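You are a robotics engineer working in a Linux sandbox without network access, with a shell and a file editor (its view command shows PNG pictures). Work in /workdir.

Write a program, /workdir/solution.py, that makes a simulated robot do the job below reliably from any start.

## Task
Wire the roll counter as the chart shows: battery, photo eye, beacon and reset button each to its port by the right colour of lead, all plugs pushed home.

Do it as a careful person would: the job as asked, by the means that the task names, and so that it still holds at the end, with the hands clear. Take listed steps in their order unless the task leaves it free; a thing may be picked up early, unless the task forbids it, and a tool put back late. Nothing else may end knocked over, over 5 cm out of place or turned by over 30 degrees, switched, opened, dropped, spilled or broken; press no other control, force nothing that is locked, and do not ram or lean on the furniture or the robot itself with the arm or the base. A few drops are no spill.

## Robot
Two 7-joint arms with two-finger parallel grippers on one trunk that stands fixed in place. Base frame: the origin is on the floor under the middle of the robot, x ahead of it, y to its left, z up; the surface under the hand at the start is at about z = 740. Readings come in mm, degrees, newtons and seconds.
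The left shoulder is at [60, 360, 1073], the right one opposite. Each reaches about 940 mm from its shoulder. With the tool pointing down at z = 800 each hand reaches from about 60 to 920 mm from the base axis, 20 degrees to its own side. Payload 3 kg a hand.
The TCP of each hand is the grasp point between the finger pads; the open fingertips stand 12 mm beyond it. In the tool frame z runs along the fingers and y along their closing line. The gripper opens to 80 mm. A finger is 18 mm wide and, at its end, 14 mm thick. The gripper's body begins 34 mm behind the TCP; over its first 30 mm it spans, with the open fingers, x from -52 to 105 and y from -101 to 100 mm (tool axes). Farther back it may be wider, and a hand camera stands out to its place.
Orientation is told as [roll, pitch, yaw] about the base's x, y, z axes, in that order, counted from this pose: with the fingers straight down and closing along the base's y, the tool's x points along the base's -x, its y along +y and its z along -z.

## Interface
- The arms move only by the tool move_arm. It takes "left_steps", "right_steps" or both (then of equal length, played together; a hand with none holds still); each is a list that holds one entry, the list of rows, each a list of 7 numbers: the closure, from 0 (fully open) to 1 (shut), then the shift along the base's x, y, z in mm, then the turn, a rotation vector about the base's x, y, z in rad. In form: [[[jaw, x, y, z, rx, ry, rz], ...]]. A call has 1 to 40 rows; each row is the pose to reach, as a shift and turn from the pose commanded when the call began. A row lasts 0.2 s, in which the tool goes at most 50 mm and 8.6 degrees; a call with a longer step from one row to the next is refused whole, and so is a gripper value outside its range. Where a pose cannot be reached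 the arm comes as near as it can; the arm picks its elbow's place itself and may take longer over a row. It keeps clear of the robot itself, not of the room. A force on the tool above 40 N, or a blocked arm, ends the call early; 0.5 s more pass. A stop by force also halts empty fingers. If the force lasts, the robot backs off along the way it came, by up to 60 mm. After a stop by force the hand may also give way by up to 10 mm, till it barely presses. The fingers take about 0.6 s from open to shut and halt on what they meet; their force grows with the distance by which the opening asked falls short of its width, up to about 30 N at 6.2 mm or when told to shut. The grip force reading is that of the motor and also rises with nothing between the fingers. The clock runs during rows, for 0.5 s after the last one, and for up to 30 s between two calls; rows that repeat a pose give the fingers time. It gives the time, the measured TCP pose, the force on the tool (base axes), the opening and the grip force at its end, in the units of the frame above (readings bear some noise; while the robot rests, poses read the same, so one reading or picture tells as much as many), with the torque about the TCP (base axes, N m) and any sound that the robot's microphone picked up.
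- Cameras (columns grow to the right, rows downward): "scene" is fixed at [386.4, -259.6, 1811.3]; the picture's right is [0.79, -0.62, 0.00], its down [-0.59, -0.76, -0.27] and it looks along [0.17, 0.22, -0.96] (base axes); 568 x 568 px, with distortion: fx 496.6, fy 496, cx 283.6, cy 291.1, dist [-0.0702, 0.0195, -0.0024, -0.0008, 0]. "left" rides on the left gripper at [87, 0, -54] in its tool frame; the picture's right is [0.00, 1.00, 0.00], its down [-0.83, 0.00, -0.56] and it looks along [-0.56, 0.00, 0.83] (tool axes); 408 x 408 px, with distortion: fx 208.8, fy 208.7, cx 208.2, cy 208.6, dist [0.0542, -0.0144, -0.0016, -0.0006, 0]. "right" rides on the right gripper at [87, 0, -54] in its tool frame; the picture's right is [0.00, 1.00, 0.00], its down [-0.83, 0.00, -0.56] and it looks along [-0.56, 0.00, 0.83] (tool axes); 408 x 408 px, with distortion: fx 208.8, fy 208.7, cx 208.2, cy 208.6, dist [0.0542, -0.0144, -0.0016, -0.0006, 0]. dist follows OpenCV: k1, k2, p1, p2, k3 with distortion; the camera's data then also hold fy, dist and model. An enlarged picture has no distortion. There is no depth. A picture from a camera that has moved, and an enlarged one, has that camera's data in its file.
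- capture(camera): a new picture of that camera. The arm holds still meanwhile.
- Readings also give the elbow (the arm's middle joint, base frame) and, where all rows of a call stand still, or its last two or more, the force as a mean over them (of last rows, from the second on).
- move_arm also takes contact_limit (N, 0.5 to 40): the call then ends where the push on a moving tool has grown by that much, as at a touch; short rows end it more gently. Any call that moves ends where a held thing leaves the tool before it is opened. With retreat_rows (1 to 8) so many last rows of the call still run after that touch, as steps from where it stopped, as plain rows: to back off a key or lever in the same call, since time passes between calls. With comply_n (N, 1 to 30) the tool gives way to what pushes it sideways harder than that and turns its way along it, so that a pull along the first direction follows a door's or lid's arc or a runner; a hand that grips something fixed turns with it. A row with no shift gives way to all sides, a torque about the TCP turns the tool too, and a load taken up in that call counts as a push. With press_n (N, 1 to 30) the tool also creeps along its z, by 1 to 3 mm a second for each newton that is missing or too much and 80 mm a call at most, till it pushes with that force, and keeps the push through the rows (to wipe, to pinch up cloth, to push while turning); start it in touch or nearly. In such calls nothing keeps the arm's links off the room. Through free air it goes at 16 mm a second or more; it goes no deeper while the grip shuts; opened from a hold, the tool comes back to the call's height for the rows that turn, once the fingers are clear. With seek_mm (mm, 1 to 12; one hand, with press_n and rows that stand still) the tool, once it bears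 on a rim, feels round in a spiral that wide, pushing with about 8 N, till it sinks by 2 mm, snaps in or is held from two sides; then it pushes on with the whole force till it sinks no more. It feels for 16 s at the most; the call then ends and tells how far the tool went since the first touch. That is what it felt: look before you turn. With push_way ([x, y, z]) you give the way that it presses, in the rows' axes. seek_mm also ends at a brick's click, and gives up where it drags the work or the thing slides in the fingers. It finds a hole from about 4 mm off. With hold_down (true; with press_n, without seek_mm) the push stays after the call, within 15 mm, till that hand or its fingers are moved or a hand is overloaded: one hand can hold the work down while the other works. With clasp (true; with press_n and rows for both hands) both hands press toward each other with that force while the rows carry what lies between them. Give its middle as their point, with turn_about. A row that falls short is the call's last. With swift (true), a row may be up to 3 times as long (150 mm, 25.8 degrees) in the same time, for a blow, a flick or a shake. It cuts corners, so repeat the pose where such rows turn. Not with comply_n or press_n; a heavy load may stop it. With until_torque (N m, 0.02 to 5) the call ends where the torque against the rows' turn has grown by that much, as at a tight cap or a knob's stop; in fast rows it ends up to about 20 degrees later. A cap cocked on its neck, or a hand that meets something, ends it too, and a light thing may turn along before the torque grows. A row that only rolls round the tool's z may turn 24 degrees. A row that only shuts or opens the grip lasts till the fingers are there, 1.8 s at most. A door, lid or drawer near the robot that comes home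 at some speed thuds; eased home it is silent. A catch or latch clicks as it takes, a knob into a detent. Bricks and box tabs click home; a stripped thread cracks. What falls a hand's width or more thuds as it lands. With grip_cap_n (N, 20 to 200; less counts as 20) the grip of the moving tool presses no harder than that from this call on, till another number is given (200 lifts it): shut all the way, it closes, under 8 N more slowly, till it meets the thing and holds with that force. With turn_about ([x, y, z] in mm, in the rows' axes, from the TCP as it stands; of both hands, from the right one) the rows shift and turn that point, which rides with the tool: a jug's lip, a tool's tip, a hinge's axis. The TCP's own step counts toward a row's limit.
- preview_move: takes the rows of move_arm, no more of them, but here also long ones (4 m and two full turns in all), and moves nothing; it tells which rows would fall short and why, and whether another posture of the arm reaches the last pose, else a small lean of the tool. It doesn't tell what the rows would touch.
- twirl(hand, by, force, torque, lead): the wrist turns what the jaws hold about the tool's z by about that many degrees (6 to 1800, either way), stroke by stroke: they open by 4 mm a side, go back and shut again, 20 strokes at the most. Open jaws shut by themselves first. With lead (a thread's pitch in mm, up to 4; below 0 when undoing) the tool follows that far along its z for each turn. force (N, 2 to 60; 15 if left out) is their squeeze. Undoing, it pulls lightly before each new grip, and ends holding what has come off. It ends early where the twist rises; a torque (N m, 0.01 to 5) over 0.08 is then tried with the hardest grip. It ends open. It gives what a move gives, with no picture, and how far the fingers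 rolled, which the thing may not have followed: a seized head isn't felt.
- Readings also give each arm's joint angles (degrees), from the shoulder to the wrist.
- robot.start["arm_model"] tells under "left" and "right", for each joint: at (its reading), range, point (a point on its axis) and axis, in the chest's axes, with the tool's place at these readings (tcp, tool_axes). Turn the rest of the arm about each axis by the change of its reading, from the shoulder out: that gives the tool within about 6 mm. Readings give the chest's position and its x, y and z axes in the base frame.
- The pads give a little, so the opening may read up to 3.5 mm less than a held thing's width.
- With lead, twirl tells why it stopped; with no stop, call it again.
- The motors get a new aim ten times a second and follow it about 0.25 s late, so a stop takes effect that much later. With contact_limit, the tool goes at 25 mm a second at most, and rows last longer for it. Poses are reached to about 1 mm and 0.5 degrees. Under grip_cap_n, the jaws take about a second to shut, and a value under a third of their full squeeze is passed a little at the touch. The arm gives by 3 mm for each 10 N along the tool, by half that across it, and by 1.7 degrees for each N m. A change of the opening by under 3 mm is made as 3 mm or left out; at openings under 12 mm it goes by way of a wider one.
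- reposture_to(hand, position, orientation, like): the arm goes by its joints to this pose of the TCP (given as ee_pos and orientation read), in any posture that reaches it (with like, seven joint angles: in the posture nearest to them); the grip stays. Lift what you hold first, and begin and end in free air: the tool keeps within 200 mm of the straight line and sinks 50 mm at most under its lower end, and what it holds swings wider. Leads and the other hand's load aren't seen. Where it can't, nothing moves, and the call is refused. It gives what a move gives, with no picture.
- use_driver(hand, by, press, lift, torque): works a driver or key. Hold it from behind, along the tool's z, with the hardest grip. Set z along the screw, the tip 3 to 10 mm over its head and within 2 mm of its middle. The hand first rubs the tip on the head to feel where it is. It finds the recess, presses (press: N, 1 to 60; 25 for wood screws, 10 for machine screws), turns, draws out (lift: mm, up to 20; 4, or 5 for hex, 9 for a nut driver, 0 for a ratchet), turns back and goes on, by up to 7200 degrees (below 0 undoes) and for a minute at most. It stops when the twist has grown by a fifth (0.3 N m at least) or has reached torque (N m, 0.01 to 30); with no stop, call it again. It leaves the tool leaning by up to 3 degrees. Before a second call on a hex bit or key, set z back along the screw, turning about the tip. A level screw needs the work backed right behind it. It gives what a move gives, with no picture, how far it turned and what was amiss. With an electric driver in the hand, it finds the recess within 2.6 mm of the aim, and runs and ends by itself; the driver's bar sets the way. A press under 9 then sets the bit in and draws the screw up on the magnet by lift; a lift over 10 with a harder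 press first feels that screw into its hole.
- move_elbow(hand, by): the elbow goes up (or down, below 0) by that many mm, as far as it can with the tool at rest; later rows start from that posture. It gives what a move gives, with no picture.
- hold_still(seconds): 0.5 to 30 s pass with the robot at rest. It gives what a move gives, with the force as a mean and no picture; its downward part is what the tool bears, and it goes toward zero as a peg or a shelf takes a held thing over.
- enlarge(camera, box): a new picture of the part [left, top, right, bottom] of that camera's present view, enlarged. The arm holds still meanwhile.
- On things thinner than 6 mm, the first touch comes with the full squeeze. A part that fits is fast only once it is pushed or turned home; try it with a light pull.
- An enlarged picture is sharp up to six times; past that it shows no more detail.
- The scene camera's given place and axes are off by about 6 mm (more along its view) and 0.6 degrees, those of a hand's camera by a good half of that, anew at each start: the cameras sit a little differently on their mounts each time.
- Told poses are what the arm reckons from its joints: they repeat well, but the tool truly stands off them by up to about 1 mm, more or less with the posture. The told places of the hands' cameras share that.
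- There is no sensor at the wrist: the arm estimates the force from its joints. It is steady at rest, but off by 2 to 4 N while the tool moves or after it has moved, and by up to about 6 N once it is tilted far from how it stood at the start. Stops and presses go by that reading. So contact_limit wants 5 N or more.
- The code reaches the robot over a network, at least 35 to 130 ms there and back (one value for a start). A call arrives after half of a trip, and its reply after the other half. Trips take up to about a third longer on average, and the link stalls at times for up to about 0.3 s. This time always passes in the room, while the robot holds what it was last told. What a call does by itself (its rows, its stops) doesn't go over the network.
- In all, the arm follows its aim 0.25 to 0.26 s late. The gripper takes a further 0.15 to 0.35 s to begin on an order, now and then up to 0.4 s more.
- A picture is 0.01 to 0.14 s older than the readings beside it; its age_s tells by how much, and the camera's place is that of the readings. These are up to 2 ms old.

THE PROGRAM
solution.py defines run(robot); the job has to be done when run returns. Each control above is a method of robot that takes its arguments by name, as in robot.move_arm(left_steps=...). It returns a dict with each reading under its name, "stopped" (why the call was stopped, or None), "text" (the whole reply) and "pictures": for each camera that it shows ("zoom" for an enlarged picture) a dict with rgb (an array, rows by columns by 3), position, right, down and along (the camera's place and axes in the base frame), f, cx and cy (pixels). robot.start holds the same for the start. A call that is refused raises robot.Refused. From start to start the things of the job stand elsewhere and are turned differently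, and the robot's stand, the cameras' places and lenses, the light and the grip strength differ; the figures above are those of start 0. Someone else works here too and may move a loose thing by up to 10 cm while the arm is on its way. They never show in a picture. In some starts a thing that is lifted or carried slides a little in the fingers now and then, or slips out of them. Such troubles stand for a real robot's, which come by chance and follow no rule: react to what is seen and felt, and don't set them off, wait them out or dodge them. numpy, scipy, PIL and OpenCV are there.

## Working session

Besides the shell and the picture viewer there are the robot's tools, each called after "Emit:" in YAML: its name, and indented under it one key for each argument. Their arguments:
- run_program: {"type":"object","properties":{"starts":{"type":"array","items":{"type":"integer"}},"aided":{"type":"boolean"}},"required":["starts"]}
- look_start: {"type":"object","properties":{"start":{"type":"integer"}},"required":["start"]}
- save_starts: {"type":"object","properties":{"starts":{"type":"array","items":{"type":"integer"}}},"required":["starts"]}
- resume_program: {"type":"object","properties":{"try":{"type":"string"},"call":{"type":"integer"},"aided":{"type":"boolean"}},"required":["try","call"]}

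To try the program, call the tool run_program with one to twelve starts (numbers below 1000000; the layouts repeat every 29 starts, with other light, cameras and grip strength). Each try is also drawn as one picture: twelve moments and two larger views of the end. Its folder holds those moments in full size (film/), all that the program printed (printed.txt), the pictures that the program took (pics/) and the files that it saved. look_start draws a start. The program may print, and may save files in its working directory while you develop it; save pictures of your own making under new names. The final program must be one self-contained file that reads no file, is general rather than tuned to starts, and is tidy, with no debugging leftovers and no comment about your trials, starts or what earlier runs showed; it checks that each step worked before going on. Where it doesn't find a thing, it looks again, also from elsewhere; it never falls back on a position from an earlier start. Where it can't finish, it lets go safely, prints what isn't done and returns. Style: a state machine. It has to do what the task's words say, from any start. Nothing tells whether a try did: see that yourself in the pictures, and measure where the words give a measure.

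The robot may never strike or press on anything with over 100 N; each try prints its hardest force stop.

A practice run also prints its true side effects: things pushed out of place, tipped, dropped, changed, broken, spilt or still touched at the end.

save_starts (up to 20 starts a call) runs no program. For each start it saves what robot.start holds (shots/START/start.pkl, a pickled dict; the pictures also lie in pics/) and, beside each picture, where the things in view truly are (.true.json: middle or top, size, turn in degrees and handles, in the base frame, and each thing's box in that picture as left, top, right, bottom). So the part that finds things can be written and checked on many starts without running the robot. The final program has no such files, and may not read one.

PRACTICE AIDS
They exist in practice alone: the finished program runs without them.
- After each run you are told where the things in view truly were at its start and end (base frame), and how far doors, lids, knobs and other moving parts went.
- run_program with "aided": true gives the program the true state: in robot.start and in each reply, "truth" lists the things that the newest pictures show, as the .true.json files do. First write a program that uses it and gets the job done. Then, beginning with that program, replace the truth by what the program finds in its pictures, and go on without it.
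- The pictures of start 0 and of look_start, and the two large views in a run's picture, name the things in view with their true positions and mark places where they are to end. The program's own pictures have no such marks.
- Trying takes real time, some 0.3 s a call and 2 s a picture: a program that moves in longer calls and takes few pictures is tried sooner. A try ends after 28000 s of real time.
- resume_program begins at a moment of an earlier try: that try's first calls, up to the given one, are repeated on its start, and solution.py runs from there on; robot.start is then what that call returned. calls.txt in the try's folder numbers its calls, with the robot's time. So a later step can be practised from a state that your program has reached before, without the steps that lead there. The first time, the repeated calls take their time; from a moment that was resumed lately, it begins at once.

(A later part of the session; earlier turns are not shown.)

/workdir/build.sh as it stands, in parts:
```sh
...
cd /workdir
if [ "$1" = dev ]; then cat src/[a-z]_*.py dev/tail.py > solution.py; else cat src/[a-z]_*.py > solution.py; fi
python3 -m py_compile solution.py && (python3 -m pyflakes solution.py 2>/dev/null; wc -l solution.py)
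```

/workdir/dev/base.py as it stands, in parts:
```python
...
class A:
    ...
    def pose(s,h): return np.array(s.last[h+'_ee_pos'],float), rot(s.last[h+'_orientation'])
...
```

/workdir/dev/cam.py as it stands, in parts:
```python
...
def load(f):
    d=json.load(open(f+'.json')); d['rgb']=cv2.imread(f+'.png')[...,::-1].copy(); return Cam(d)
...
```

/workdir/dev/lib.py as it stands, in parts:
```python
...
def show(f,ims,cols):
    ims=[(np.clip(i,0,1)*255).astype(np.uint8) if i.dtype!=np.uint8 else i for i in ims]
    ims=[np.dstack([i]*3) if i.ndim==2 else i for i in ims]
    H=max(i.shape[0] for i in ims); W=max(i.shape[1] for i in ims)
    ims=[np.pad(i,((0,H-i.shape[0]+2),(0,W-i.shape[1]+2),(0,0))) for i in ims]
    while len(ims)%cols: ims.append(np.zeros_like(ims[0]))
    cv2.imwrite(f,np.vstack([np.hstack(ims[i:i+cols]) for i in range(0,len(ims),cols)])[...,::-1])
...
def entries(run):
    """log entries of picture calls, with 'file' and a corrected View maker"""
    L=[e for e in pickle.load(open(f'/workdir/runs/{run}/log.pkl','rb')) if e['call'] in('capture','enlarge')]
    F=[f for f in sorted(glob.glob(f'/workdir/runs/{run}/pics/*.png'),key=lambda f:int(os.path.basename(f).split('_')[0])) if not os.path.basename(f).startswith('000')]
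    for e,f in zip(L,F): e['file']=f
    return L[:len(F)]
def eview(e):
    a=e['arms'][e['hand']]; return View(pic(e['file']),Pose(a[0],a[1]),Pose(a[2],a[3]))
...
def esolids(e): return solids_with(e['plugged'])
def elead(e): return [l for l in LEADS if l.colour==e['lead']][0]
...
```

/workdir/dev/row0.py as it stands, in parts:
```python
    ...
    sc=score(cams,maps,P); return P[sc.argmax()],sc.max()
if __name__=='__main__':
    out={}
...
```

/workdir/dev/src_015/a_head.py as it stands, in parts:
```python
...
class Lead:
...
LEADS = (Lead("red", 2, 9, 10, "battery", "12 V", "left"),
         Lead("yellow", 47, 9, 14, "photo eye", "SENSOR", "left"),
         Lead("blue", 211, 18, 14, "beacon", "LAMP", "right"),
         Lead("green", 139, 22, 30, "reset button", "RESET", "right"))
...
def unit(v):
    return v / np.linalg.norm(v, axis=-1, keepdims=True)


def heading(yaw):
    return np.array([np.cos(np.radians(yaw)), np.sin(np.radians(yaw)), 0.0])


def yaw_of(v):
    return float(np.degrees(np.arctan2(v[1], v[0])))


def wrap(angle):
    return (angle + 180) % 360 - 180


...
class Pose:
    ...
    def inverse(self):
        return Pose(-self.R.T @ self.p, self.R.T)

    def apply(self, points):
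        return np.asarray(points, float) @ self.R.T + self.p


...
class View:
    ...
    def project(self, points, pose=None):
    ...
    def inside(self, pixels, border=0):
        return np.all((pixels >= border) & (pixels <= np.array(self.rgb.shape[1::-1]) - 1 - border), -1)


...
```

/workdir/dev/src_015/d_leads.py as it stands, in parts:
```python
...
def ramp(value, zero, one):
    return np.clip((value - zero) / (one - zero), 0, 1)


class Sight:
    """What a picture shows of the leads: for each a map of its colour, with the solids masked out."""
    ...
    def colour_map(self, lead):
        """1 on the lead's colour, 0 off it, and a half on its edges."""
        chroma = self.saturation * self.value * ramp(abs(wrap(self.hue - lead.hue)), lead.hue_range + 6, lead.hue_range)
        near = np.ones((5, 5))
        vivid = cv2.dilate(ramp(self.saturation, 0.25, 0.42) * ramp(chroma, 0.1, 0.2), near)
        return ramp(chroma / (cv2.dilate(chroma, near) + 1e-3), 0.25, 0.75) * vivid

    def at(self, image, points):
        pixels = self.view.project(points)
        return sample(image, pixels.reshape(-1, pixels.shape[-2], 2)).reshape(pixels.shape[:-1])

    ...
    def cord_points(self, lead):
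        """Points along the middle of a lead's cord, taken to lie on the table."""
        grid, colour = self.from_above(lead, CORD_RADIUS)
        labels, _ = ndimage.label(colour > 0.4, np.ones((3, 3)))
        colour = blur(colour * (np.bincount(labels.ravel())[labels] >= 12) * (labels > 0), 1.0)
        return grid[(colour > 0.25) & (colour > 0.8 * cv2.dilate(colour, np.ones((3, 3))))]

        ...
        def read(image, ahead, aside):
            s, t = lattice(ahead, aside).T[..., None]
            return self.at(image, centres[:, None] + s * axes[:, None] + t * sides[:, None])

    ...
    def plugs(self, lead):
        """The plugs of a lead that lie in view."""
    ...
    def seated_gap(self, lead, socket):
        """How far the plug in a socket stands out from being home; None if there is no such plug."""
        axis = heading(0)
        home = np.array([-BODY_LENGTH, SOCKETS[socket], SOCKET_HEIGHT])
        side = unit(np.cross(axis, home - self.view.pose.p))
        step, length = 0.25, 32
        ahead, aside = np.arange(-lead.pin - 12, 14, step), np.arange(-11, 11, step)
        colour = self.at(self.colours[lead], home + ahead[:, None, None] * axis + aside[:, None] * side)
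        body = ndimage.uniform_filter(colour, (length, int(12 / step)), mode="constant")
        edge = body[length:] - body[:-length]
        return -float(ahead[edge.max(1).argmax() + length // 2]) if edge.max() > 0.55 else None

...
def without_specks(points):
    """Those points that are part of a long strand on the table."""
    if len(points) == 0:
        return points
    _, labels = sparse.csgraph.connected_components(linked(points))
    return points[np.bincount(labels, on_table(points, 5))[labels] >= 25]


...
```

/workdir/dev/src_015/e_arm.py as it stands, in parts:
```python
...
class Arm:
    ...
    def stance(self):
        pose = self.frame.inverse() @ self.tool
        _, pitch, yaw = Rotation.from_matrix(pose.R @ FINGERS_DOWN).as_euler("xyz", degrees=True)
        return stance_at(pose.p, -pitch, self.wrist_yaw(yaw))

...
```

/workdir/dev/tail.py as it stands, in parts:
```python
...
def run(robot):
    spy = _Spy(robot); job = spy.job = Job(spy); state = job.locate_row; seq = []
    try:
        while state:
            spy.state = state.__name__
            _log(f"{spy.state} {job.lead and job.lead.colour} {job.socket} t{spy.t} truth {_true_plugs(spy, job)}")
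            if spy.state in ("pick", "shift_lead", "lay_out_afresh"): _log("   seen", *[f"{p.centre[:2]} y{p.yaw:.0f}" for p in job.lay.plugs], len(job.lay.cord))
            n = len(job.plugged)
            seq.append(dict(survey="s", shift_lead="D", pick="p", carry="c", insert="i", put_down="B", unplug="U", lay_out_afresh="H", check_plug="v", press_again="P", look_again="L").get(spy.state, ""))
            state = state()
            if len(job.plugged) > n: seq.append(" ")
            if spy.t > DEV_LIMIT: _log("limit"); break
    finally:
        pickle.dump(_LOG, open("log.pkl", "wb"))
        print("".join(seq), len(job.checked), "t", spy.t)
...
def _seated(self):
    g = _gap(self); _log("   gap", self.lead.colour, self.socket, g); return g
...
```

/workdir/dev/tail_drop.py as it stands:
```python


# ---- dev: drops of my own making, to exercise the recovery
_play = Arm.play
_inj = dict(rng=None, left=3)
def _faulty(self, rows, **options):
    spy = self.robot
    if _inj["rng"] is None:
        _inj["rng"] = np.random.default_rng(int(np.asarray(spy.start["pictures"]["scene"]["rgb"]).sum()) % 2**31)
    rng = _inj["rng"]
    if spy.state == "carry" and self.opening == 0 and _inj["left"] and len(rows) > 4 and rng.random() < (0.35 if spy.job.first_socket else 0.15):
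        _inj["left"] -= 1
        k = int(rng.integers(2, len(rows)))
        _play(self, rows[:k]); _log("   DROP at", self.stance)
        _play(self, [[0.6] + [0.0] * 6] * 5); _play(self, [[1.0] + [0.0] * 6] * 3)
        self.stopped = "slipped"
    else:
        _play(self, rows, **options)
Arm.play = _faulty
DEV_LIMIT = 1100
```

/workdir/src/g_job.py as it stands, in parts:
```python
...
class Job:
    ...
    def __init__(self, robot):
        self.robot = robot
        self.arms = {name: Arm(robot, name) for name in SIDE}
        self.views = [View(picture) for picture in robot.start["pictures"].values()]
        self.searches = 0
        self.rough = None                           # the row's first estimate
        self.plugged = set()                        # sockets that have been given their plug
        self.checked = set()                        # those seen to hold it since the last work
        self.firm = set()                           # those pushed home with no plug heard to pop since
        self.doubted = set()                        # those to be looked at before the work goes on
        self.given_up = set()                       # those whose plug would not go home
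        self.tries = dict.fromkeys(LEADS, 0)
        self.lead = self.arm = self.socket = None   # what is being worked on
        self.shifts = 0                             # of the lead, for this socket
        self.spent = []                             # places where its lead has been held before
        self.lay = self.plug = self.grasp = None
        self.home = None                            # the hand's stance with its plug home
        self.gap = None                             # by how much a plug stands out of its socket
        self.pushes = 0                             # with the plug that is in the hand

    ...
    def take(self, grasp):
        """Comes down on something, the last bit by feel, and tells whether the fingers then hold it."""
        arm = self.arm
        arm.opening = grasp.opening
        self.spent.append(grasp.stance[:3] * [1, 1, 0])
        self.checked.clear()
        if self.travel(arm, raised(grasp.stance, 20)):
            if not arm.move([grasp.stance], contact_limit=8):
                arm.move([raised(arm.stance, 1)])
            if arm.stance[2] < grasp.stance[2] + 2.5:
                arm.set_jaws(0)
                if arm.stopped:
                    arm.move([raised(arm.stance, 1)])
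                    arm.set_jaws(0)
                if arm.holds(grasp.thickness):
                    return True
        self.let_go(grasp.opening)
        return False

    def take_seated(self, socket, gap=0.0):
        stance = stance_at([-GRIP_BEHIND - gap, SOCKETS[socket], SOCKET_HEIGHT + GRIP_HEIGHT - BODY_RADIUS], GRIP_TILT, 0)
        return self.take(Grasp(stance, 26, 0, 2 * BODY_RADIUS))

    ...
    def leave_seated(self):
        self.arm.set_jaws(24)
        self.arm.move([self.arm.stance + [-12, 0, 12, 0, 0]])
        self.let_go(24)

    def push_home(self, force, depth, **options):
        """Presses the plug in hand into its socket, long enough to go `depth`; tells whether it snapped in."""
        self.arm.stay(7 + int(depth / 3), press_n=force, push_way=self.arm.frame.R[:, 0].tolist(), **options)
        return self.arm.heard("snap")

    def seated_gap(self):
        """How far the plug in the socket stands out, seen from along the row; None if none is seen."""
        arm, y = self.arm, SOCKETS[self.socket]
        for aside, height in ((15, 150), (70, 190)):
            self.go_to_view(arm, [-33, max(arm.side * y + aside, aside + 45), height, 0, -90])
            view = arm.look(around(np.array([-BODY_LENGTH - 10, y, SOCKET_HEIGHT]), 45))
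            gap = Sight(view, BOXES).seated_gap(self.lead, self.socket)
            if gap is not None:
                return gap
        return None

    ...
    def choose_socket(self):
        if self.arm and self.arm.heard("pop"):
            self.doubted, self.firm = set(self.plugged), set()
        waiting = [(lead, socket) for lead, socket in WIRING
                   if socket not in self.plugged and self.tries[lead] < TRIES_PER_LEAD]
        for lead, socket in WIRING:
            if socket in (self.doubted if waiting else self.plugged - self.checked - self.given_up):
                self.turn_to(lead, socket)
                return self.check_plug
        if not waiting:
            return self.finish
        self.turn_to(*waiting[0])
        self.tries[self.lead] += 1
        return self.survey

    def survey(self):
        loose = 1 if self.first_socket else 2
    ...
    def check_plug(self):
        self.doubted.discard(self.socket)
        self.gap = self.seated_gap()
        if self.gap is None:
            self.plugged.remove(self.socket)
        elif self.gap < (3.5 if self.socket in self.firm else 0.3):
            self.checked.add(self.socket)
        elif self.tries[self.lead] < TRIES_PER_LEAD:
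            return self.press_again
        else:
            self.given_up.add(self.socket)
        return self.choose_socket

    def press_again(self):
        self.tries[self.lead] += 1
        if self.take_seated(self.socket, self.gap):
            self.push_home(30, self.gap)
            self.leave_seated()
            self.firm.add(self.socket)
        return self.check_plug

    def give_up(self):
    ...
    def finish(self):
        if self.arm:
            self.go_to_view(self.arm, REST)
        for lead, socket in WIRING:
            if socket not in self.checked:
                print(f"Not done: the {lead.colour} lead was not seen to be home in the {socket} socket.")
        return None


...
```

```bash
cd /workdir; cat > dev/t22.py <<'EOF'
import pickle,numpy as np
np.set_printoptions(precision=2,suppress=True,linewidth=200)
R=[r for r in pickle.load(open('dev/t21.pkl','rb')) if r[6]>.6]
for c,h in (('red',2),('yellow',47),('blue',211),('green',139)):
    H=np.array([(r[11]-h+180)%360-180 for r in R if r[2]==c]); S=np.array([r[10] for r in R if r[2]==c])
    print(c,len(H),'hue',np.percentile(H,[0,2,10,50,90,98,100]),'sat',np.percentile(S,[0,2,10,50,90,100]))
for r in sorted([r for r in R if r[2]=='yellow'],key=lambda r:r[11])[:10]: print(r[:4],round(r[11],1))
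for r in sorted([r for r in R if r[2]=='yellow'],key=lambda r:-r[11])[:5]: print(r[:4],round(r[11],1))
EOF
python3 dev/t22.py
```

```text
red 174 hue [-0.21  0.38  0.94  2.1   3.32  3.76  4.51] sat [0.5  0.52 0.6  0.69 0.74 0.81]
yellow 171 hue [-12.33 -10.95  -9.62  -5.75  -2.33   0.39   3.48] sat [0.28 0.34 0.45 0.59 0.7  0.85]
blue 167 hue [-2.82 -2.04 -1.24  0.9   2.67  3.07  4.3 ] sat [0.56 0.62 0.68 0.78 0.85 0.88]
green 164 hue [-6.23 -4.85 -3.31  1.77  5.33  6.44  7.09] sat [0.42 0.46 0.54 0.66 0.74 0.82]
('014_start122', 267, 'yellow', 'SENSOR') 34.7
('012_start82', 241, 'yellow', 'SENSOR') 35.4
('022_start798862', 238, 'yellow', 'SENSOR') 36.0
('013_start61', 236, 'yellow', 'SENSOR') 36.0
('011_start57', 203, 'yellow', 'SENSOR') 36.1
('016_start295', 415, 'yellow', 'SENSOR') 36.1
('015_start619887', 236, 'yellow', 'SENSOR') 36.3
('013_start85', 236, 'yellow', 'SENSOR') 36.4
('016_start303', 354, 'yellow', 'SENSOR') 36.5
('015_start798862', 240, 'yellow', 'SENSOR') 36.6
('022_start135', 252, 'yellow', 'photo eye') 50.5
('022_start135', 249, 'yellow', 'photo eye') 49.7
('014_start113', 257, 'yellow', 'photo eye') 47.7
('012_start73', 304, 'yellow', 'photo eye') 47.6
('013_start64', 390, 'yellow', 'photo eye') 47.1
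```

```bash
cd /workdir; cat > dev/t23.py <<'EOF'
exec(open('dev/lib.py').read())
from multiprocessing import Pool
def work(run):
    out=[]
    try: E=[e for e in entries(run) if e['state'] in('pick','survey') and e['call']=='enlarge' and e['truth'] and e['lead']=='yellow']
    except Exception as x: return out
    for e in E[:4]:
        v=eview(e); s=Sight(v,esolids(e)); lead=elead(e); a=e['arms'][e['hand']]; F=Pose(a[0],a[1]).inverse()
        for t in e['truth']:
            if t['name']!='yellow plug': continue
            ax=heading(t['yaw']+90); c=F.apply(np.array(t['centre'])+ax*(5-lead.pin/2)); ax=F.R@ax
            if c[2]>12 or not v.inside(v.project(c[None]),30).all(): continue
            side=unit(np.cross(ax,c-v.pose.p))
            pts=np.array([c+i*ax+j*side for i in(-8,-4,0,4,8) for j in(-4,-2,0,2,4)])[None]
            out.append((run,e['n'],e['state'],s.at(s.colours[lead],pts).mean(),np.median(s.at(s.saturation,pts)),np.median(s.at(s.hue,pts)),np.median(s.at(s.value,pts)),np.median(s.at(v.rgb.max(2),pts))))
    return out
runs=[os.path.basename(os.path.dirname(f)) for f in sorted(glob.glob('runs/*/log.pkl'))]
with Pool(2) as p: R=sum(p.map(work,runs),[])
f=lambda r:' '.join(f'{x:.2f}' if not isinstance(x,(str,int)) else str(x) for x in r)
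print(len(R),len({r[0] for r in R}))
for k,n in((3,'map'),(4,'sat'),(5,'hue')):
    print(n,np.percentile([r[k] for r in R],[0,2,10,50,90,98,100])); [print(f(r)) for r in sorted(R,key=lambda r:r[k])[:8]]
EOF
time python3 dev/t23.py
```

```text
470 77
map [0.   0.76 0.97 1.   1.   1.   1.  ]
009_start29 106 survey 0.00 0.02 192.03 1.00 0.51
010_start29 134 survey 0.31 0.05 213.53 0.64 0.34
013_start64 113 survey 0.52 0.30 56.23 1.36 1.00
022_start135 107 survey 0.54 0.25 49.84 1.38 1.00
014_start135 101 survey 0.56 0.26 45.25 1.42 1.00
014_start135 104 pick 0.60 0.37 50.46 1.27 1.00
022_start135 110 pick 0.65 0.39 44.92 1.34 1.00
013_start64 93 survey 0.69 0.35 47.10 1.41 1.00
sat [0.02 0.35 0.49 0.76 0.97 0.99 0.99]
009_start29 106 survey 0.00 0.02 192.03 1.00 0.51
010_start29 134 survey 0.31 0.05 213.53 0.64 0.34
022_start135 107 survey 0.54 0.25 49.84 1.38 1.00
014_start135 101 survey 0.56 0.26 45.25 1.42 1.00
013_start64 113 survey 0.52 0.30 56.23 1.36 1.00
010_start40 112 survey 0.78 0.33 39.67 1.46 0.95
011_start45 121 survey 0.78 0.34 42.35 1.60 0.82
016_start295 113 survey 0.82 0.34 39.46 1.49 0.80
hue [ 39.15  40.59  42.06  44.3   46.01  47.08 213.53]
010_start40 115 pick 0.75 0.36 39.15 1.49 0.89
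016_start303 232 survey 0.98 0.43 39.26 1.66 0.88
016_start295 113 survey 0.82 0.34 39.46 1.49 0.80
016_start303 235 pick 0.95 0.48 39.49 1.61 0.79
010_start40 112 survey 0.78 0.33 39.67 1.46 0.95
014_start122 130 survey 0.92 0.39 40.30 1.44 0.82
016_start306 111 survey 1.00 0.55 40.36 1.74 0.70
016_start306 111 survey 1.00 0.53 40.46 1.74 0.71
real	1m38.788s
user	2m51.345s
sys	0m8.270s
```

```bash
cd /workdir; cat > dev/t24.py <<'EOF'
exec(open('dev/lib.py').read())
from multiprocessing import Pool
cv2.setNumThreads(1)
def cmap(self,lead,k,cap):
    chroma = self.saturation * self.value * ramp(abs(wrap(self.hue - lead.hue)), lead.hue_range + 6, lead.hue_range)
    near = np.ones((5, 5))
    vivid = cv2.dilate(ramp(self.saturation*np.clip(self.value*k,1,cap), .25, .42) * ramp(chroma, 0.1, 0.2), near)
    return ramp(chroma / (cv2.dilate(chroma, near) + 1e-3), 0.25, 0.75) * vivid
def work(run):
    out=[]
    try: E=[e for e in entries(run) if e['state'] in('survey',) and e['call']=='capture']
    except Exception as x: return out
    for e in [E[0],E[-1]] if E else []:
        v=eview(e); s=Sight(v,esolids(e))
        for l in LEADS:
            old=s.colours[l]>.4; far=~cv2.dilate(old.astype(np.uint8),np.ones((7,7))).astype(bool)
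            out.append((run,e['n'],l.colour,int(old.sum()),*[int(((cmap(s,l,k,cap)*s.free>.4)&far).sum()) for k,cap in((1,1.6),(1.15,1.6),(1.25,2))]))
    return out
runs=[os.path.basename(os.path.dirname(f)) for f in sorted(glob.glob('runs/*/log.pkl'))]
with Pool(2) as p: R=sum(p.map(work,runs),[])
for l in LEADS:
    Q=[r for r in R if r[2]==l.colour]
    print(l.colour,[np.percentile([r[k] for r in Q],[50,90,98,100]) for k in(3,4,5,6)])
    for r in sorted(Q,key=lambda r:-r[5])[:5]: print(r)
EOF
time python3 dev/t24.py
```

```text
red [array([1138.5 , 2787.4 , 4246.72, 5194.  ]), array([ 0.,  0.,  5., 13.]), array([  0.  ,  13.3 ,  56.06, 291.  ]), array([  0.  ,  50.2 , 201.76, 793.  ])]
('014_start103', 267, 'red', 1836, 5, 291, 793)
('022_start34465', 238, 'red', 332, 2, 97, 235)
('015_start755925', 205, 'red', 2655, 0, 73, 550)
('015_start656389', 29, 'red', 2664, 5, 62, 159)
('015_start592224', 205, 'red', 1087, 0, 51, 199)
yellow [array([ 721.5 , 1315.5 , 1694.92, 1814.  ]), array([  0.  ,  32.2 , 242.28, 639.  ]), array([  11.  ,  651.  ,  909.52, 1242.  ]), array([  25. ,  794.3, 1215.3, 1441. ])]
('010_start43', 240, 'yellow', 4, 57, 1242, 1441)
('022_start801099', 219, 'yellow', 17, 57, 1121, 1190)
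('012_start60', 255, 'yellow', 0, 114, 1092, 1134)
('016_start296', 265, 'yellow', 0, 0, 997, 1280)
('015_start592224', 205, 'yellow', 13, 109, 835, 963)
blue [array([   0.  ,  280.3 ,  326.82, 1628.  ]), array([0., 0., 0., 0.]), array([0., 0., 0., 0.]), array([0., 0., 0., 0.])]
('009_start29', 18, 'blue', 0, 0, 0, 0)
('009_start29', 262, 'blue', 222, 0, 0, 0)
('009_start32', 18, 'blue', 0, 0, 0, 0)
('009_start32', 240, 'blue', 1628, 0, 0, 0)
('009_start35', 18, 'blue', 0, 0, 0, 0)
green [array([   0. , 1523.3, 1647.6, 2042. ]), array([0., 0., 0., 0.]), array([0., 0., 0., 0.]), array([0., 0., 0., 1.])]
('009_start29', 18, 'green', 0, 0, 0, 0)
('009_start29', 262, 'green', 1625, 0, 0, 0)
('009_start32', 18, 'green', 0, 0, 0, 0)
('009_start32', 240, 'green', 1296, 0, 0, 0)
('009_start35', 18, 'green', 0, 0, 0, 0)
real	1m2.862s
user	1m53.511s
sys	0m4.237s
```

```bash
cd /workdir; cat > dev/t25.py <<'EOF'
exec(open('dev/t24.py').read().split('def work')[0])
import itertools
runs=[os.path.basename(os.path.dirname(f)) for f in sorted(glob.glob('runs/*/log.pkl'))]
L=[]
for run in runs:
    E=[e for e in entries(run) if e['state'] in('survey',) and e['call']=='capture']
    if not E: continue
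    for e in (E[0],E[-1]):
        v=eview(e); s=Sight(v,esolids(e)); l=LEADS[1]
        old=s.colours[l]>.4; far=~cv2.dilate(old.astype(np.uint8),np.ones((7,7))).astype(bool)
        m=(cmap(s,l,1,1.6)*s.free>.4)&far
        im=v.rgb.copy(); im[m]=(1,0,1); L.append((m.sum(),run,e['n'],im[::-1,::-1]))
L.sort(key=lambda x:-x[0]); print([x[:3] for x in L[:8]])
show('view/a.png',[x[3] for x in L[:8]],4)
EOF
time python3 dev/t25.py
```

```text
[(np.int64(639), '022_start34465', 238), (np.int64(562), '013_start58', 267), (np.int64(385), '014_start100', 243), (np.int64(279), '012_start59', 245), (np.int64(211), '009_start32', 240), (np.int64(204), '013_start75', 216), (np.int64(148), '022_start622821', 218), (np.int64(136), '016_start291', 353)]
real	1m51.047s
user	1m43.247s
sys	0m6.170s
```

View /workdir/view/a.png

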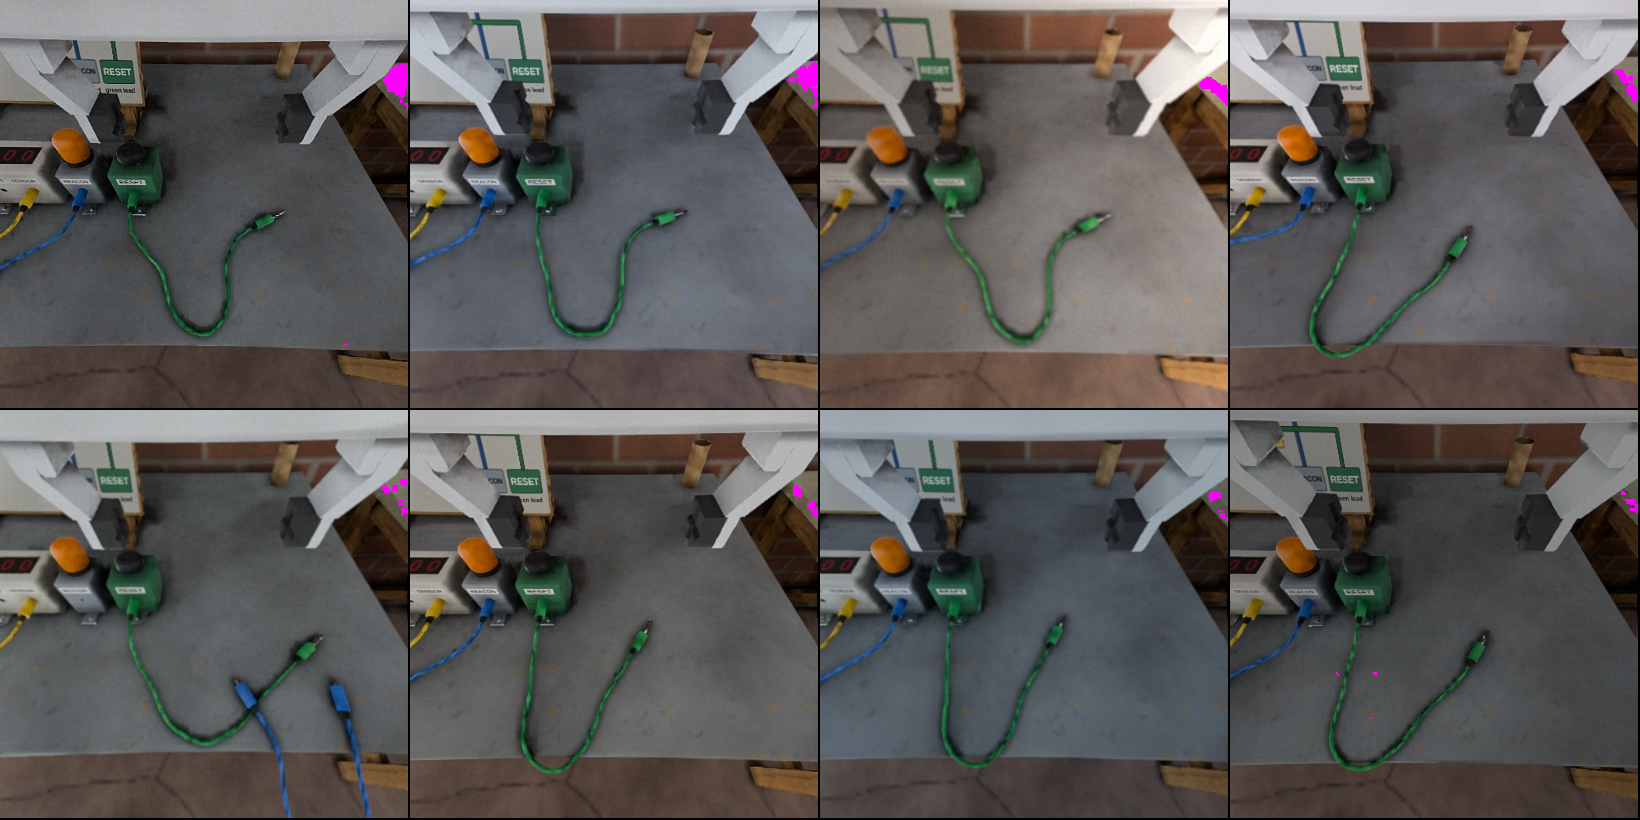

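```bash
cd /workdir; sed -i 's/far=~cv2.dilate(old.astype(np.uint8),np.ones((7,7))).astype(bool)$/far=~cv2.dilate(old.astype(np.uint8),np.ones((7,7))).astype(bool); r=v.rays(); far\&=on_table(v.pose.p-r*v.pose.p[2]\/np.minimum(r[...,2:],-.15),5)/' dev/t24.py; time python3 dev/t24.py
cat > dev/t26.py <<'EOF'
exec(open('dev/t24.py').read().split('def work')[0])
ims=[[],[],[],[]]
for run,n in (('013_start64',113),('022_start135',107),('014_start135',101),('010_start40',115),('022_start135',249),('014_start122',267)):
    e=[e for e in entries(run) if e['n']==n][0]; v=eview(e); s=Sight(v,esolids(e) if e['state']!='check_plug' else []); l=LEADS[1]
    for i,im in enumerate((v.rgb,s.colours[l],cmap(s,l,1,1.6)*s.free,cmap(s,l,1.15,1.6)*s.free)): ims[i].append(cv2.resize(im,(280,280),interpolation=cv2.INTER_AREA))
show('view/a.png',sum(ims,[]),6)
EOF
python3 dev/t26.py
```

```text
red [array([1138.5 , 2787.4 , 4246.72, 5194.  ]), array([0., 0., 0., 0.]), array([0., 0., 0., 0.]), array([0., 0., 0., 0.])]
('009_start29', 18, 'red', 2258, 0, 0, 0)
('009_start29', 262, 'red', 1881, 0, 0, 0)
('009_start32', 18, 'red', 1794, 0, 0, 0)
('009_start32', 240, 'red', 231, 0, 0, 0)
('009_start35', 18, 'red', 493, 0, 0, 0)
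yellow [array([ 721.5 , 1315.5 , 1694.92, 1814.  ]), array([ 0.  ,  5.3 , 17.38, 27.  ]), array([ 0.  , 14.3 , 27.38, 34.  ]), array([ 0., 21., 32., 50.])]
('014_start101', 218, 'yellow', 116, 16, 34, 39)
('015_start703374', 192, 'yellow', 0, 25, 34, 35)
('012_start77', 340, 'yellow', 91, 27, 31, 31)
('014_start115', 29, 'yellow', 1566, 15, 29, 30)
('016_start291', 353, 'yellow', 67, 23, 26, 32)
blue [array([   0.  ,  280.3 ,  326.82, 1628.  ]), array([0., 0., 0., 0.]), array([0., 0., 0., 0.]), array([0., 0., 0., 0.])]
('009_start29', 18, 'blue', 0, 0, 0, 0)
('009_start29', 262, 'blue', 222, 0, 0, 0)
('009_start32', 18, 'blue', 0, 0, 0, 0)
('009_start32', 240, 'blue', 1628, 0, 0, 0)
('009_start35', 18, 'blue', 0, 0, 0, 0)
green [array([   0. , 1523.3, 1647.6, 2042. ]), array([0., 0., 0., 0.]), array([0., 0., 0., 0.]), array([0., 0., 0., 1.])]
('009_start29', 18, 'green', 0, 0, 0, 0)
('009_start29', 262, 'green', 1625, 0, 0, 0)
('009_start32', 18, 'green', 0, 0, 0, 0)
('009_start32', 240, 'green', 1296, 0, 0, 0)
('009_start35', 18, 'green', 0, 0, 0, 0)
real	1m7.646s
user	2m5.006s
sys	0m6.023s
```

View /workdir/view/a.png

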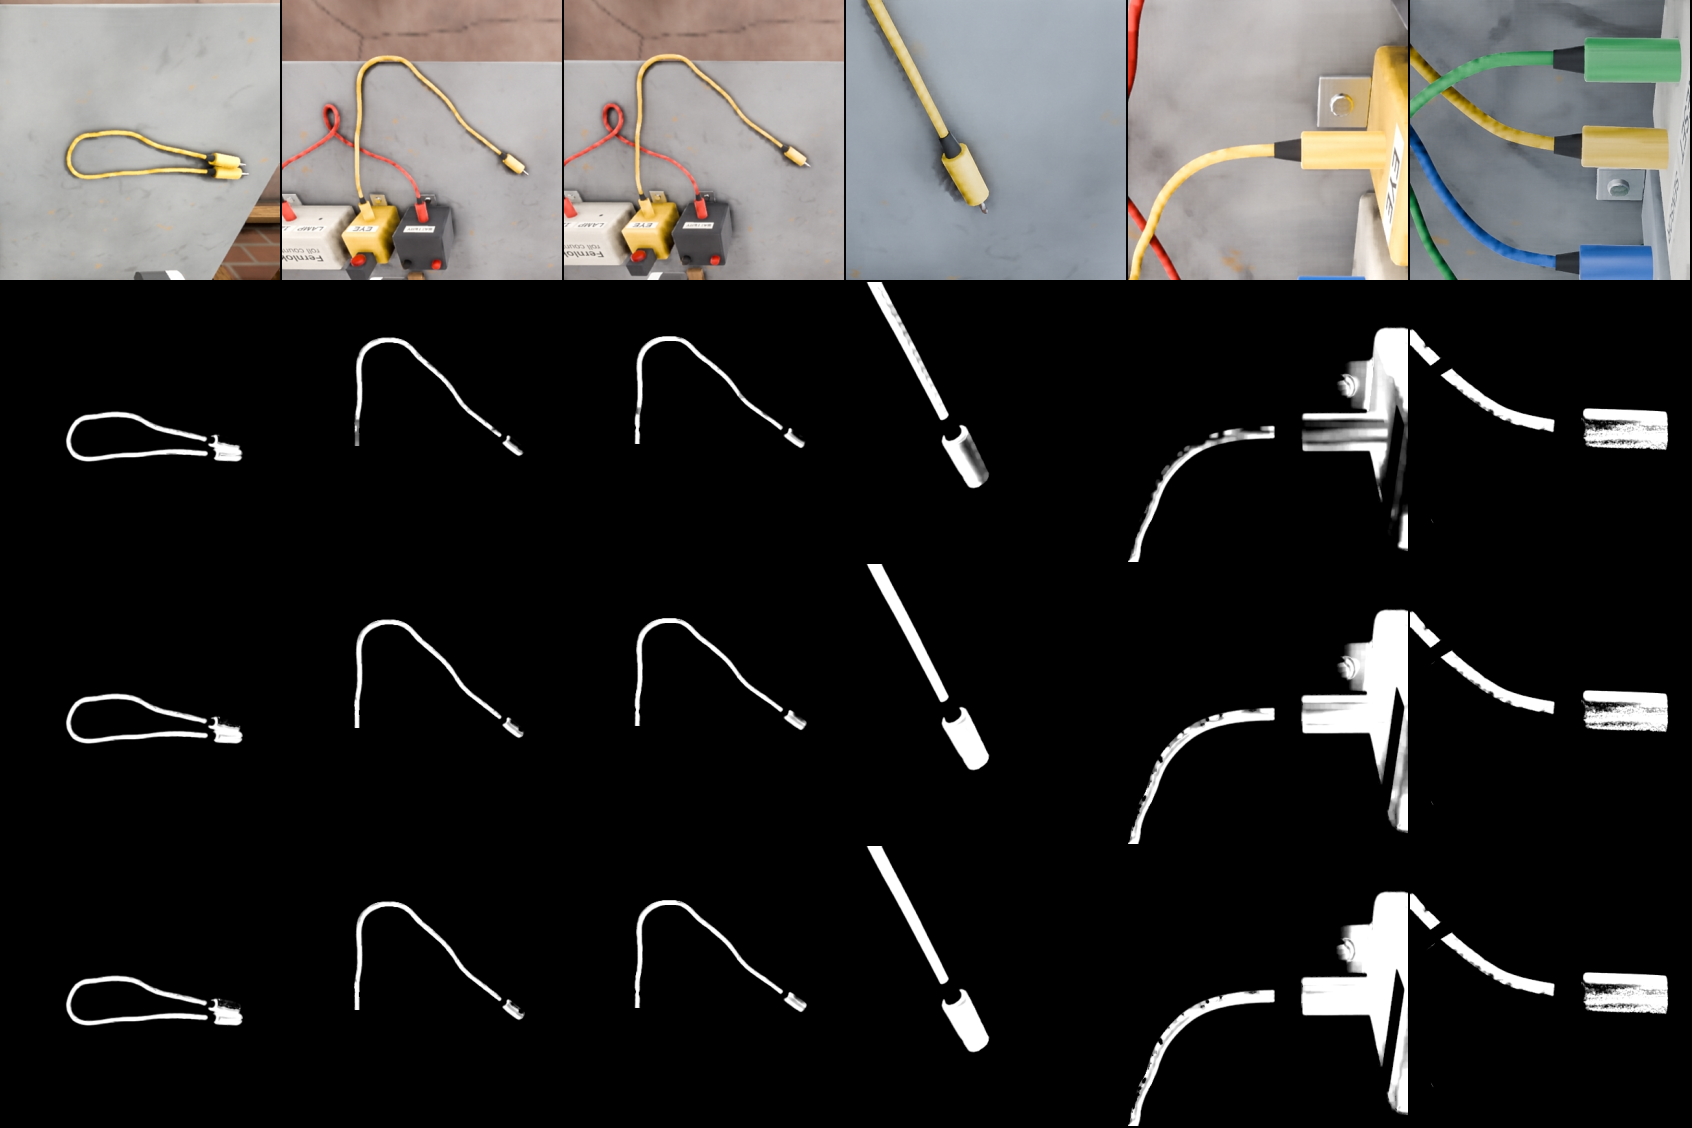

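```bash
cd /workdir; cp -r src dev/src_022; python3 - <<'EOF'
import re
p='src/d_leads.py'; s=open(p).read()
s=s.replace('''        """1 on the lead's colour, 0 off it, and a half on its edges."""
''','''        """1 on the lead's colour, 0 off it, and a half on its edges. A bright spot may be paler."""
''')
s=s.replace('''        vivid = cv2.dilate(ramp(self.saturation, 0.25, 0.42) * ramp(chroma, 0.1, 0.2), near)
''','''        glare = np.clip(1.2 * self.value, 1, 1.8)
        vivid = cv2.dilate(ramp(self.saturation * glare, 0.25, 0.42) * ramp(chroma, 0.1, 0.2), near)
''')
s=s.replace("return -float(ahead[edge.max(1).argmax() + length // 2]) if edge.max() > 0.55 else None","return -float(ahead[edge.max(1).argmax() + length // 2]) if edge.max() > 0.6 else None")
open(p,'w').write(s)
p='src/a_head.py'; s=open(p).read()
s=s.replace('Lead("yellow", 47, 9,','Lead("yellow", 49, 13,')
open(p,'w').write(s)
EOF
grep -n "\.hue\b\|hue_range" src/*.py
cat > dev/t27.py <<'EOF'
# old vs new: plugs found in survey/pick pictures, against the truth
exec(open('dev/lib.py').read())
from multiprocessing import Pool
cv2.setNumThreads(1)
import types,sys
O=types.ModuleType('old'); sys.modules['old']=O
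exec(''.join(open(f).read() for f in sorted(glob.glob('dev/src_022/[a-z]_*.py'))),O.__dict__)
def work(run):
    out=[]
    try: E=[e for e in entries(run) if e['state'] in('pick','survey') and e['truth']]
    except Exception as x: return out
    E=[e for e in E if e['lead']=='yellow'][:6]+[e for e in E if e['lead']!='yellow'][::5][:4]
    for e in E:
        v=eview(e); a=e['arms'][e['hand']]; F=Pose(a[0],a[1]).inverse(); k=[l.colour for l in LEADS].index(e['lead']); lead=LEADS[k]
        T=[]
        for t in e['truth']:
            if t['name']!=e['lead']+' plug': continue
            ax=heading(t['yaw']+90); c=F.apply(np.array(t['centre'])+ax*(5-lead.pin/2)); ax=F.R@ax
            if c[2]<12: T.append((c,ax,v.inside(v.project(c+np.outer([-38,38],ax))).all()))
        res=[]
        for M in (O,sys.modules['__main__']):
            s=M.Sight(v,esolids(e)); l=M.LEADS[k]; P=s.plugs(l); err=[]
            for c,ax,ins in T:
                d=[(np.linalg.norm((p.centre-c)[:2]),abs((p.yaw-yaw_of(ax)+90)%180-90)) for p in P]
                if ins: err.append(min(d) if d and min(d)[0]<8 else None)
            false=sum(all(np.linalg.norm((p.centre-c)[:2])>8 for c,_,_ in T) for p in P)
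            res.append((err,false,len(M.without_specks(s.cord_points(l))),len(s.cord_points(l))))
        out.append((run,e['n'],e['state'],e['call'],e['lead'],*res))
    return out
runs=[os.path.basename(os.path.dirname(f)) for f in sorted(glob.glob('runs/*/log.pkl'))]
with Pool(2) as p: R=sum(p.map(work,runs,1),[])
pickle.dump(R,open('dev/t27.pkl','wb'))
for lead in ('yellow','other'):
  for call in('capture','enlarge'):
    for k in(5,6):
        Q=[r[k] for r in R if r[3]==call and (r[4]=='yellow')==(lead=='yellow')]
        E=[x for q in Q for x in q[0]]; G=np.array([x for x in E if x])
        print(lead,call,'old' if k==5 else 'new',len(E),'missed',sum(x is None for x in E),'false',sum(q[1] for q in Q),'err',np.percentile(G[:,0],[50,90,99]),np.percentile(G[:,1],[50,90,99]),'cord',np.mean([q[2] for q in Q]).round(1),np.mean([q[3] for q in Q]).round(1))
for r in R:
    if [x is None for x in r[5][0]]!=[x is None for x in r[6][0]] or r[5][1]!=r[6][1] or abs(r[5][2]-r[6][2])>40: print(r[:5],[x is not None for x in r[5][0]],r[5][1:],[x is not None for x in r[6][0]],r[6][1:])
EOF
time python3 dev/t27.py
```

```text
src/a_head.py:20:    hue_range: float
src/d_leads.py:43:        self.hue, self.saturation, self.value = cv2.split(cv2.cvtColor(rgb, cv2.COLOR_RGB2HSV))
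src/d_leads.py:48:        chroma = self.saturation * self.value * ramp(abs(wrap(self.hue - lead.hue)), lead.hue_range + 6, lead.hue_range)
src/d_leads.py:180:    pure = cv2.cvtColor(np.float32([[[lead.hue, 1, 1]]]), cv2.COLOR_HSV2RGB).ravel()
yellow capture old 312 missed 7 false 9 err [1.42 2.77 3.69] [0.81 2.37 3.77] cord 468.7 468.7
yellow capture new 312 missed 7 false 9 err [1.42 2.82 3.69] [0.72 2.38 3.63] cord 471.5 472.5
yellow enlarge old 413 missed 3 false 0 err [1.29 2.42 3.24] [0.63 1.73 4.81] cord 364.1 364.3
yellow enlarge new 413 missed 2 false 0 err [1.26 2.36 3.23] [0.57 1.51 3.38] cord 368.5 369.2
other capture old 278 missed 16 false 4 err [1.48 2.73 4.63] [0.92 2.47 6.76] cord 421.8 422.3
other capture new 278 missed 16 false 4 err [1.48 2.73 4.63] [0.92 2.47 6.76] cord 421.8 422.3
other enlarge old 182 missed 7 false 5 err [1.17 2.31 4.16] [0.44 1.28 7.13] cord 317.1 317.1
other enlarge new 182 missed 7 false 5 err [1.17 2.29 4.16] [0.44 1.27 7.13] cord 317.1 317.2
('010_start40', 112, 'survey', 'enlarge', 'yellow') [True] (0, 338, 338) [True] (0, 380, 380)
('010_start40', 115, 'pick', 'enlarge', 'yellow') [True] (0, 93, 93) [True] (0, 136, 136)
('011_start57', 86, 'survey', 'capture', 'yellow') [True] (0, 384, 384) [True] (0, 427, 427)
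('013_start61', 100, 'survey', 'capture', 'yellow') [True] (0, 346, 346) [True] (0, 405, 405)
('013_start61', 101, 'survey', 'enlarge', 'yellow') [True] (0, 341, 341) [True] (0, 402, 402)
('013_start61', 112, 'survey', 'capture', 'yellow') [True] (0, 368, 368) [True] (0, 416, 416)
('013_start64', 93, 'survey', 'enlarge', 'yellow') [False, True] (0, 473, 473) [True, False] (0, 525, 525)
('013_start64', 97, 'survey', 'enlarge', 'yellow') [] (0, 373, 373) [] (0, 433, 433)
('014_start122', 113, 'pick', 'enlarge', 'yellow') [True, True] (0, 218, 218) [True, True] (0, 267, 267)
('014_start135', 101, 'survey', 'enlarge', 'yellow') [True] (0, 323, 323) [True] (0, 389, 389)
('014_start135', 104, 'pick', 'enlarge', 'yellow') [False] (0, 76, 76) [True] (0, 88, 88)
('022_start135', 107, 'survey', 'enlarge', 'yellow') [True] (0, 302, 302) [True] (0, 381, 381)
real	8m59.670s
user	17m7.142s
sys	0m24.442s
```

```bash
cd /workdir; python3 - <<'EOF'
p='src/d_leads.py'; s=open(p).read()
a="colour = self.at(self.colours[lead], home + ahead[:, None, None] * axis + aside[:, None] * side)"
assert a in s
s=s.replace(a,"colour = self.at(self.colour_map(lead), home + ahead[:, None, None] * axis + aside[:, None] * side)")
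open(p,'w').write(s)
p='src/g_job.py'; s=open(p).read()
def rep(a,b):
    global s
    assert s.count(a)==1,a
    s=s.replace(a,b)
rep("""        self.spent.append(grasp.stance[:3] * [1, 1, 0])
        self.checked.clear()
""","""        self.spent.append(grasp.stance[:3] * [1, 1, 0])
""")
rep("self.doubted, self.firm = set(self.plugged), set()","self.doubted, self.firm, self.checked = set(self.plugged), set(), set()")
rep("""        self.tries[self.lead] += 1
        return self.survey
""","""        self.tries[self.lead] += 1
        self.checked.clear()
        return self.survey
""")
rep("""    def seated_gap(self):
""",'''    def press_seated(self, gap):
        """Takes hold of the plug that stands out of the socket by `gap` and pushes it; tells whether one was there."""
        if not self.take_seated(self.socket, gap):
            return False
        self.push_home(30, gap)
        self.leave_seated()
        self.firm.add(self.socket)
        return True

    def seated_gap(self):
''')
rep("""            self.plugged.remove(self.socket)
        elif self.gap < (3.5""","""            return self.feel_for_plug
        if self.gap < (3.5""")
rep("""    def press_again(self):
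        self.tries[self.lead] += 1
        if self.take_seated(self.socket, self.gap):
            self.push_home(30, self.gap)
            self.leave_seated()
            self.firm.add(self.socket)
        return self.check_plug
""",'''    def feel_for_plug(self):
        """A plug that is not seen in its socket counts as gone only if the fingers find none there."""
        if self.press_seated(0):
            self.checked.add(self.socket)
        else:
            self.plugged.remove(self.socket)
        return self.choose_socket

    def press_again(self):
        self.tries[self.lead] += 1
        self.press_seated(self.gap)
        return self.check_plug
''')
rep("# those seen to hold it since the last work","# those found to hold it since the last work")
rep("lead was not seen to be home","lead was not found to be home")
open(p,'w').write(s)
for p in('dev/tail.py','dev/tail_drop.py'):
    s=open(p).read(); s=s.replace('press_again="P"','press_again="P", feel_for_plug="F"'); open(p,'w').write(s)
EOF
cat build.sh; diff dev/tail.py dev/tail_drop.py
cat > dev/t28.py <<'EOF'
exec(open('dev/lib.py').read())
from multiprocessing import Pool
cv2.setNumThreads(1)
src2=open('src/d_leads.py').read().replace("if edge.max() > 0.6 else None",", edge.max()")
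exec(src2)
def work(run):
    try: E=[e for e in entries(run) if e['state']=='check_plug' and e['call']=='enlarge']
    except Exception as x: return []
    return [(run,e['n'],e['lead'],e['socket'],*Sight(eview(e),BOXES).seated_gap(elead(e),e['socket'])) for e in E]
runs=[os.path.basename(os.path.dirname(f)) for f in sorted(glob.glob('runs/*/log.pkl'))]
with Pool(2) as p: R=sum(p.map(work,runs),[])
for r in sorted(R,key=lambda r:r[5])[8:20]: print(r)
g=np.array([r[4] for r in R if r[5]>.6]); print(np.percentile(g,[0,1,10,50,90,99,100]))
EOF
time python3 dev/t28.py
```

```text
#!/bin/bash
cd /workdir
if [ "$1" = dev ]; then cat src/[a-z]_*.py dev/tail.py > solution.py; else cat src/[a-z]_*.py > solution.py; fi
python3 -m py_compile solution.py && (python3 -m pyflakes solution.py 2>/dev/null; wc -l solution.py)
3,63c3,20
< # ---- dev tail (logging only)
< import pickle, time
< np.set_printoptions(precision=1, suppress=True, linewidth=200)
< _LOG = []
< _F = open("log.txt", "w")
< def _log(*a):
<     print(*a, file=_F, flush=True)
< class _Spy:
<     def __init__(s, robot):
<         s._r = robot; s.start = robot.start; s.Refused = robot.Refused; s.n = 0; s.truth = robot.start.get("truth"); s.t = 0; s.job = None; s.state = ""
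<     def __getattr__(s, name):
<         f = getattr(s._r, name)
<         def call(**kw):
<             r = f(**kw); s.n += 1; s.truth = r.get("truth", s.truth); s.t = r.get("time", s.t)
<             if name == "move_arm":
<                 h = "left" if "left_steps" in kw else "right"
<                 a = s.job.arms[h]; keep = list(a.sounds); a.read(r); a.sounds = keep
<                 ex = [l for l in r["text"].split("\n") if "heard" in l or "went" in l or "short" in l]
<                 _log(f"   {s.n} t{s.t} {h[0]} {len(kw[h+'_steps'][0])}r", a.stance, "F", r[h + "_contact_force"], "w", r[h + "_width"], "g", r[h + "_grip_force"], {k: v for k, v in kw.items() if "steps" not in k and k != "push_way"} or "", r["stopped"] or "", *ex)
<             elif name == "preview_move":
<                 if "short" in r["text"]: _log(f"   {s.n} preview", r["text"][:200])
<             else: _log(f"   {s.n} {name}", kw.get("camera"))
<             j = s.job
<             _LOG.append(dict(n=s.n, call=name, state=s.state, truth=s.truth, lead=j.lead and j.lead.colour, socket=j.socket, plugged=set(j.plugged),
<                              hand=j.arm and j.arm.name, arms={h: (a.frame.p, a.frame.R, a.mount.p, a.mount.R, a.tool.p, a.tool.R) for h, a in j.arms.items()}))
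<             return r
<         return call
< def _true_plugs(spy, job):
<     out = []
<     for t in spy.truth or []:
<         if job.lead and t["name"] == job.lead.colour + " plug":
<             c = job.arm.frame.inverse().apply(np.array(t["centre"]) + heading(t["yaw"] + 90) * (5 - job.lead.pin / 2))
<             out.append(f"({c[0]:.0f} {c[1]:.0f} {c[2]:.0f} y{wrap(t['yaw']+90):.0f} t{t['tilt']})")
<     return " ".join(out)
< def run(robot):
<     spy = _Spy(robot); job = spy.job = Job(spy); state = job.locate_row; seq = []
<     try:
<         while state:
<             spy.state = state.__name__
<             _log(f"{spy.state} {job.lead and job.lead.colour} {job.socket} t{spy.t} truth {_true_plugs(spy, job)}")
<             if spy.state in ("pick", "shift_lead", "lay_out_afresh"): _log("   seen", *[f"{p.centre[:2]} y{p.yaw:.0f}" for p in job.lay.plugs], len(job.lay.cord))
<             n = len(job.plugged)
<             seq.append(dict(survey="s", shift_lead="D", pick="p", carry="c", insert="i", put_down="B", unplug="U", lay_out_afresh="H", check_plug="v", press_again="P", feel_for_plug="F", look_again="L").get(spy.state, ""))
<             state = state()
<             if len(job.plugged) > n: seq.append(" ")
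<             if spy.t > DEV_LIMIT: _log("limit"); break
<     finally:
<         pickle.dump(_LOG, open("log.pkl", "wb"))
<         print("".join(seq), len(job.checked), "t", spy.t)
< _gap = Job.seated_gap
< def _seated(self):
<     g = _gap(self); _log("   gap", self.lead.colour, self.socket, g); return g
< Job.seated_gap = _seated
< _take = Job.take
< def _took(self, grasp):
<     _log("   take", grasp.stance, f"open {grasp.opening:.0f} thick {grasp.thickness}"); return _take(self, grasp)
< Job.take = _took
< _held = held_plug
< def held_plug(view, tcp, lead):
<     p = _held(view, tcp, lead); _log(f"   held pitch {p.pitch:.1f} centre", p.centre - tcp); return p
< DEV_LIMIT = 900
---
> # ---- dev: drops of my own making, to exercise the recovery
> _play = Arm.play
> _inj = dict(rng=None, left=3)
> def _faulty(self, rows, **options):
>     spy = self.robot
>     if _inj["rng"] is None:
>         _inj["rng"] = np.random.default_rng(int(np.asarray(spy.start["pictures"]["scene"]["rgb"]).sum()) % 2**31)
>     rng = _inj["rng"]
>     if spy.state == "carry" and self.opening == 0 and _inj["left"] and len(rows) > 4 and rng.random() < (0.35 if spy.job.first_socket else 0.15):
>         _inj["left"] -= 1
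>         k = int(rng.integers(2, len(rows)))
>         _play(self, rows[:k]); _log("   DROP at", self.stance)
>         _play(self, [[0.6] + [0.0] * 6] * 5); _play(self, [[1.0] + [0.0] * 6] * 3)
>         self.stopped = "slipped"
>     else:
>         _play(self, rows, **options)
> Arm.play = _faulty
> DEV_LIMIT = 1100
('016_start303', 138, 'red', 'battery', 18.0, np.float32(0.0))
('016_start304', 100, 'red', 'battery', 18.0, np.float32(0.0))
('016_start304', 103, 'red', 'battery', 18.0, np.float32(0.0))
('016_start291', 186, 'yellow', 'photo eye', 15.75, np.float32(2.5439156e-05))
('009_start37', 99, 'yellow', 'SENSOR', -0.5, np.float32(0.8979095))
('016_start303', 362, 'blue', 'LAMP', -0.0, np.float32(0.9415655))
('011_start57', 203, 'yellow', 'SENSOR', -0.5, np.float32(0.9422317))
('016_start307', 288, 'blue', 'LAMP', 0.5, np.float32(0.95647985))
('012_start82', 241, 'yellow', 'SENSOR', -1.0, np.float32(0.95890456))
('015_start755925', 243, 'blue', 'LAMP', 0.25, np.float32(0.9589089))
('013_start85', 236, 'yellow', 'SENSOR', 1.0, np.float32(0.9590192))
('014_start122', 267, 'yellow', 'SENSOR', -0.5, np.float32(0.95922107))
[-3.   -2.5  -1.75 -0.5   0.75  2.06  8.5 ]
real	2m45.262s
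user	4m54.033s
sys	0m23.417s
```

```bash
cd /workdir; ./build.sh dev; cat dev/tail_drop.py >> solution.py; cat >> solution.py <<'EOF'

def _blind(self):
    _seated(self); return None
Job.seated_gap = _blind
EOF
python3 -m py_compile solution.py
```

```text
1381 solution.py
```

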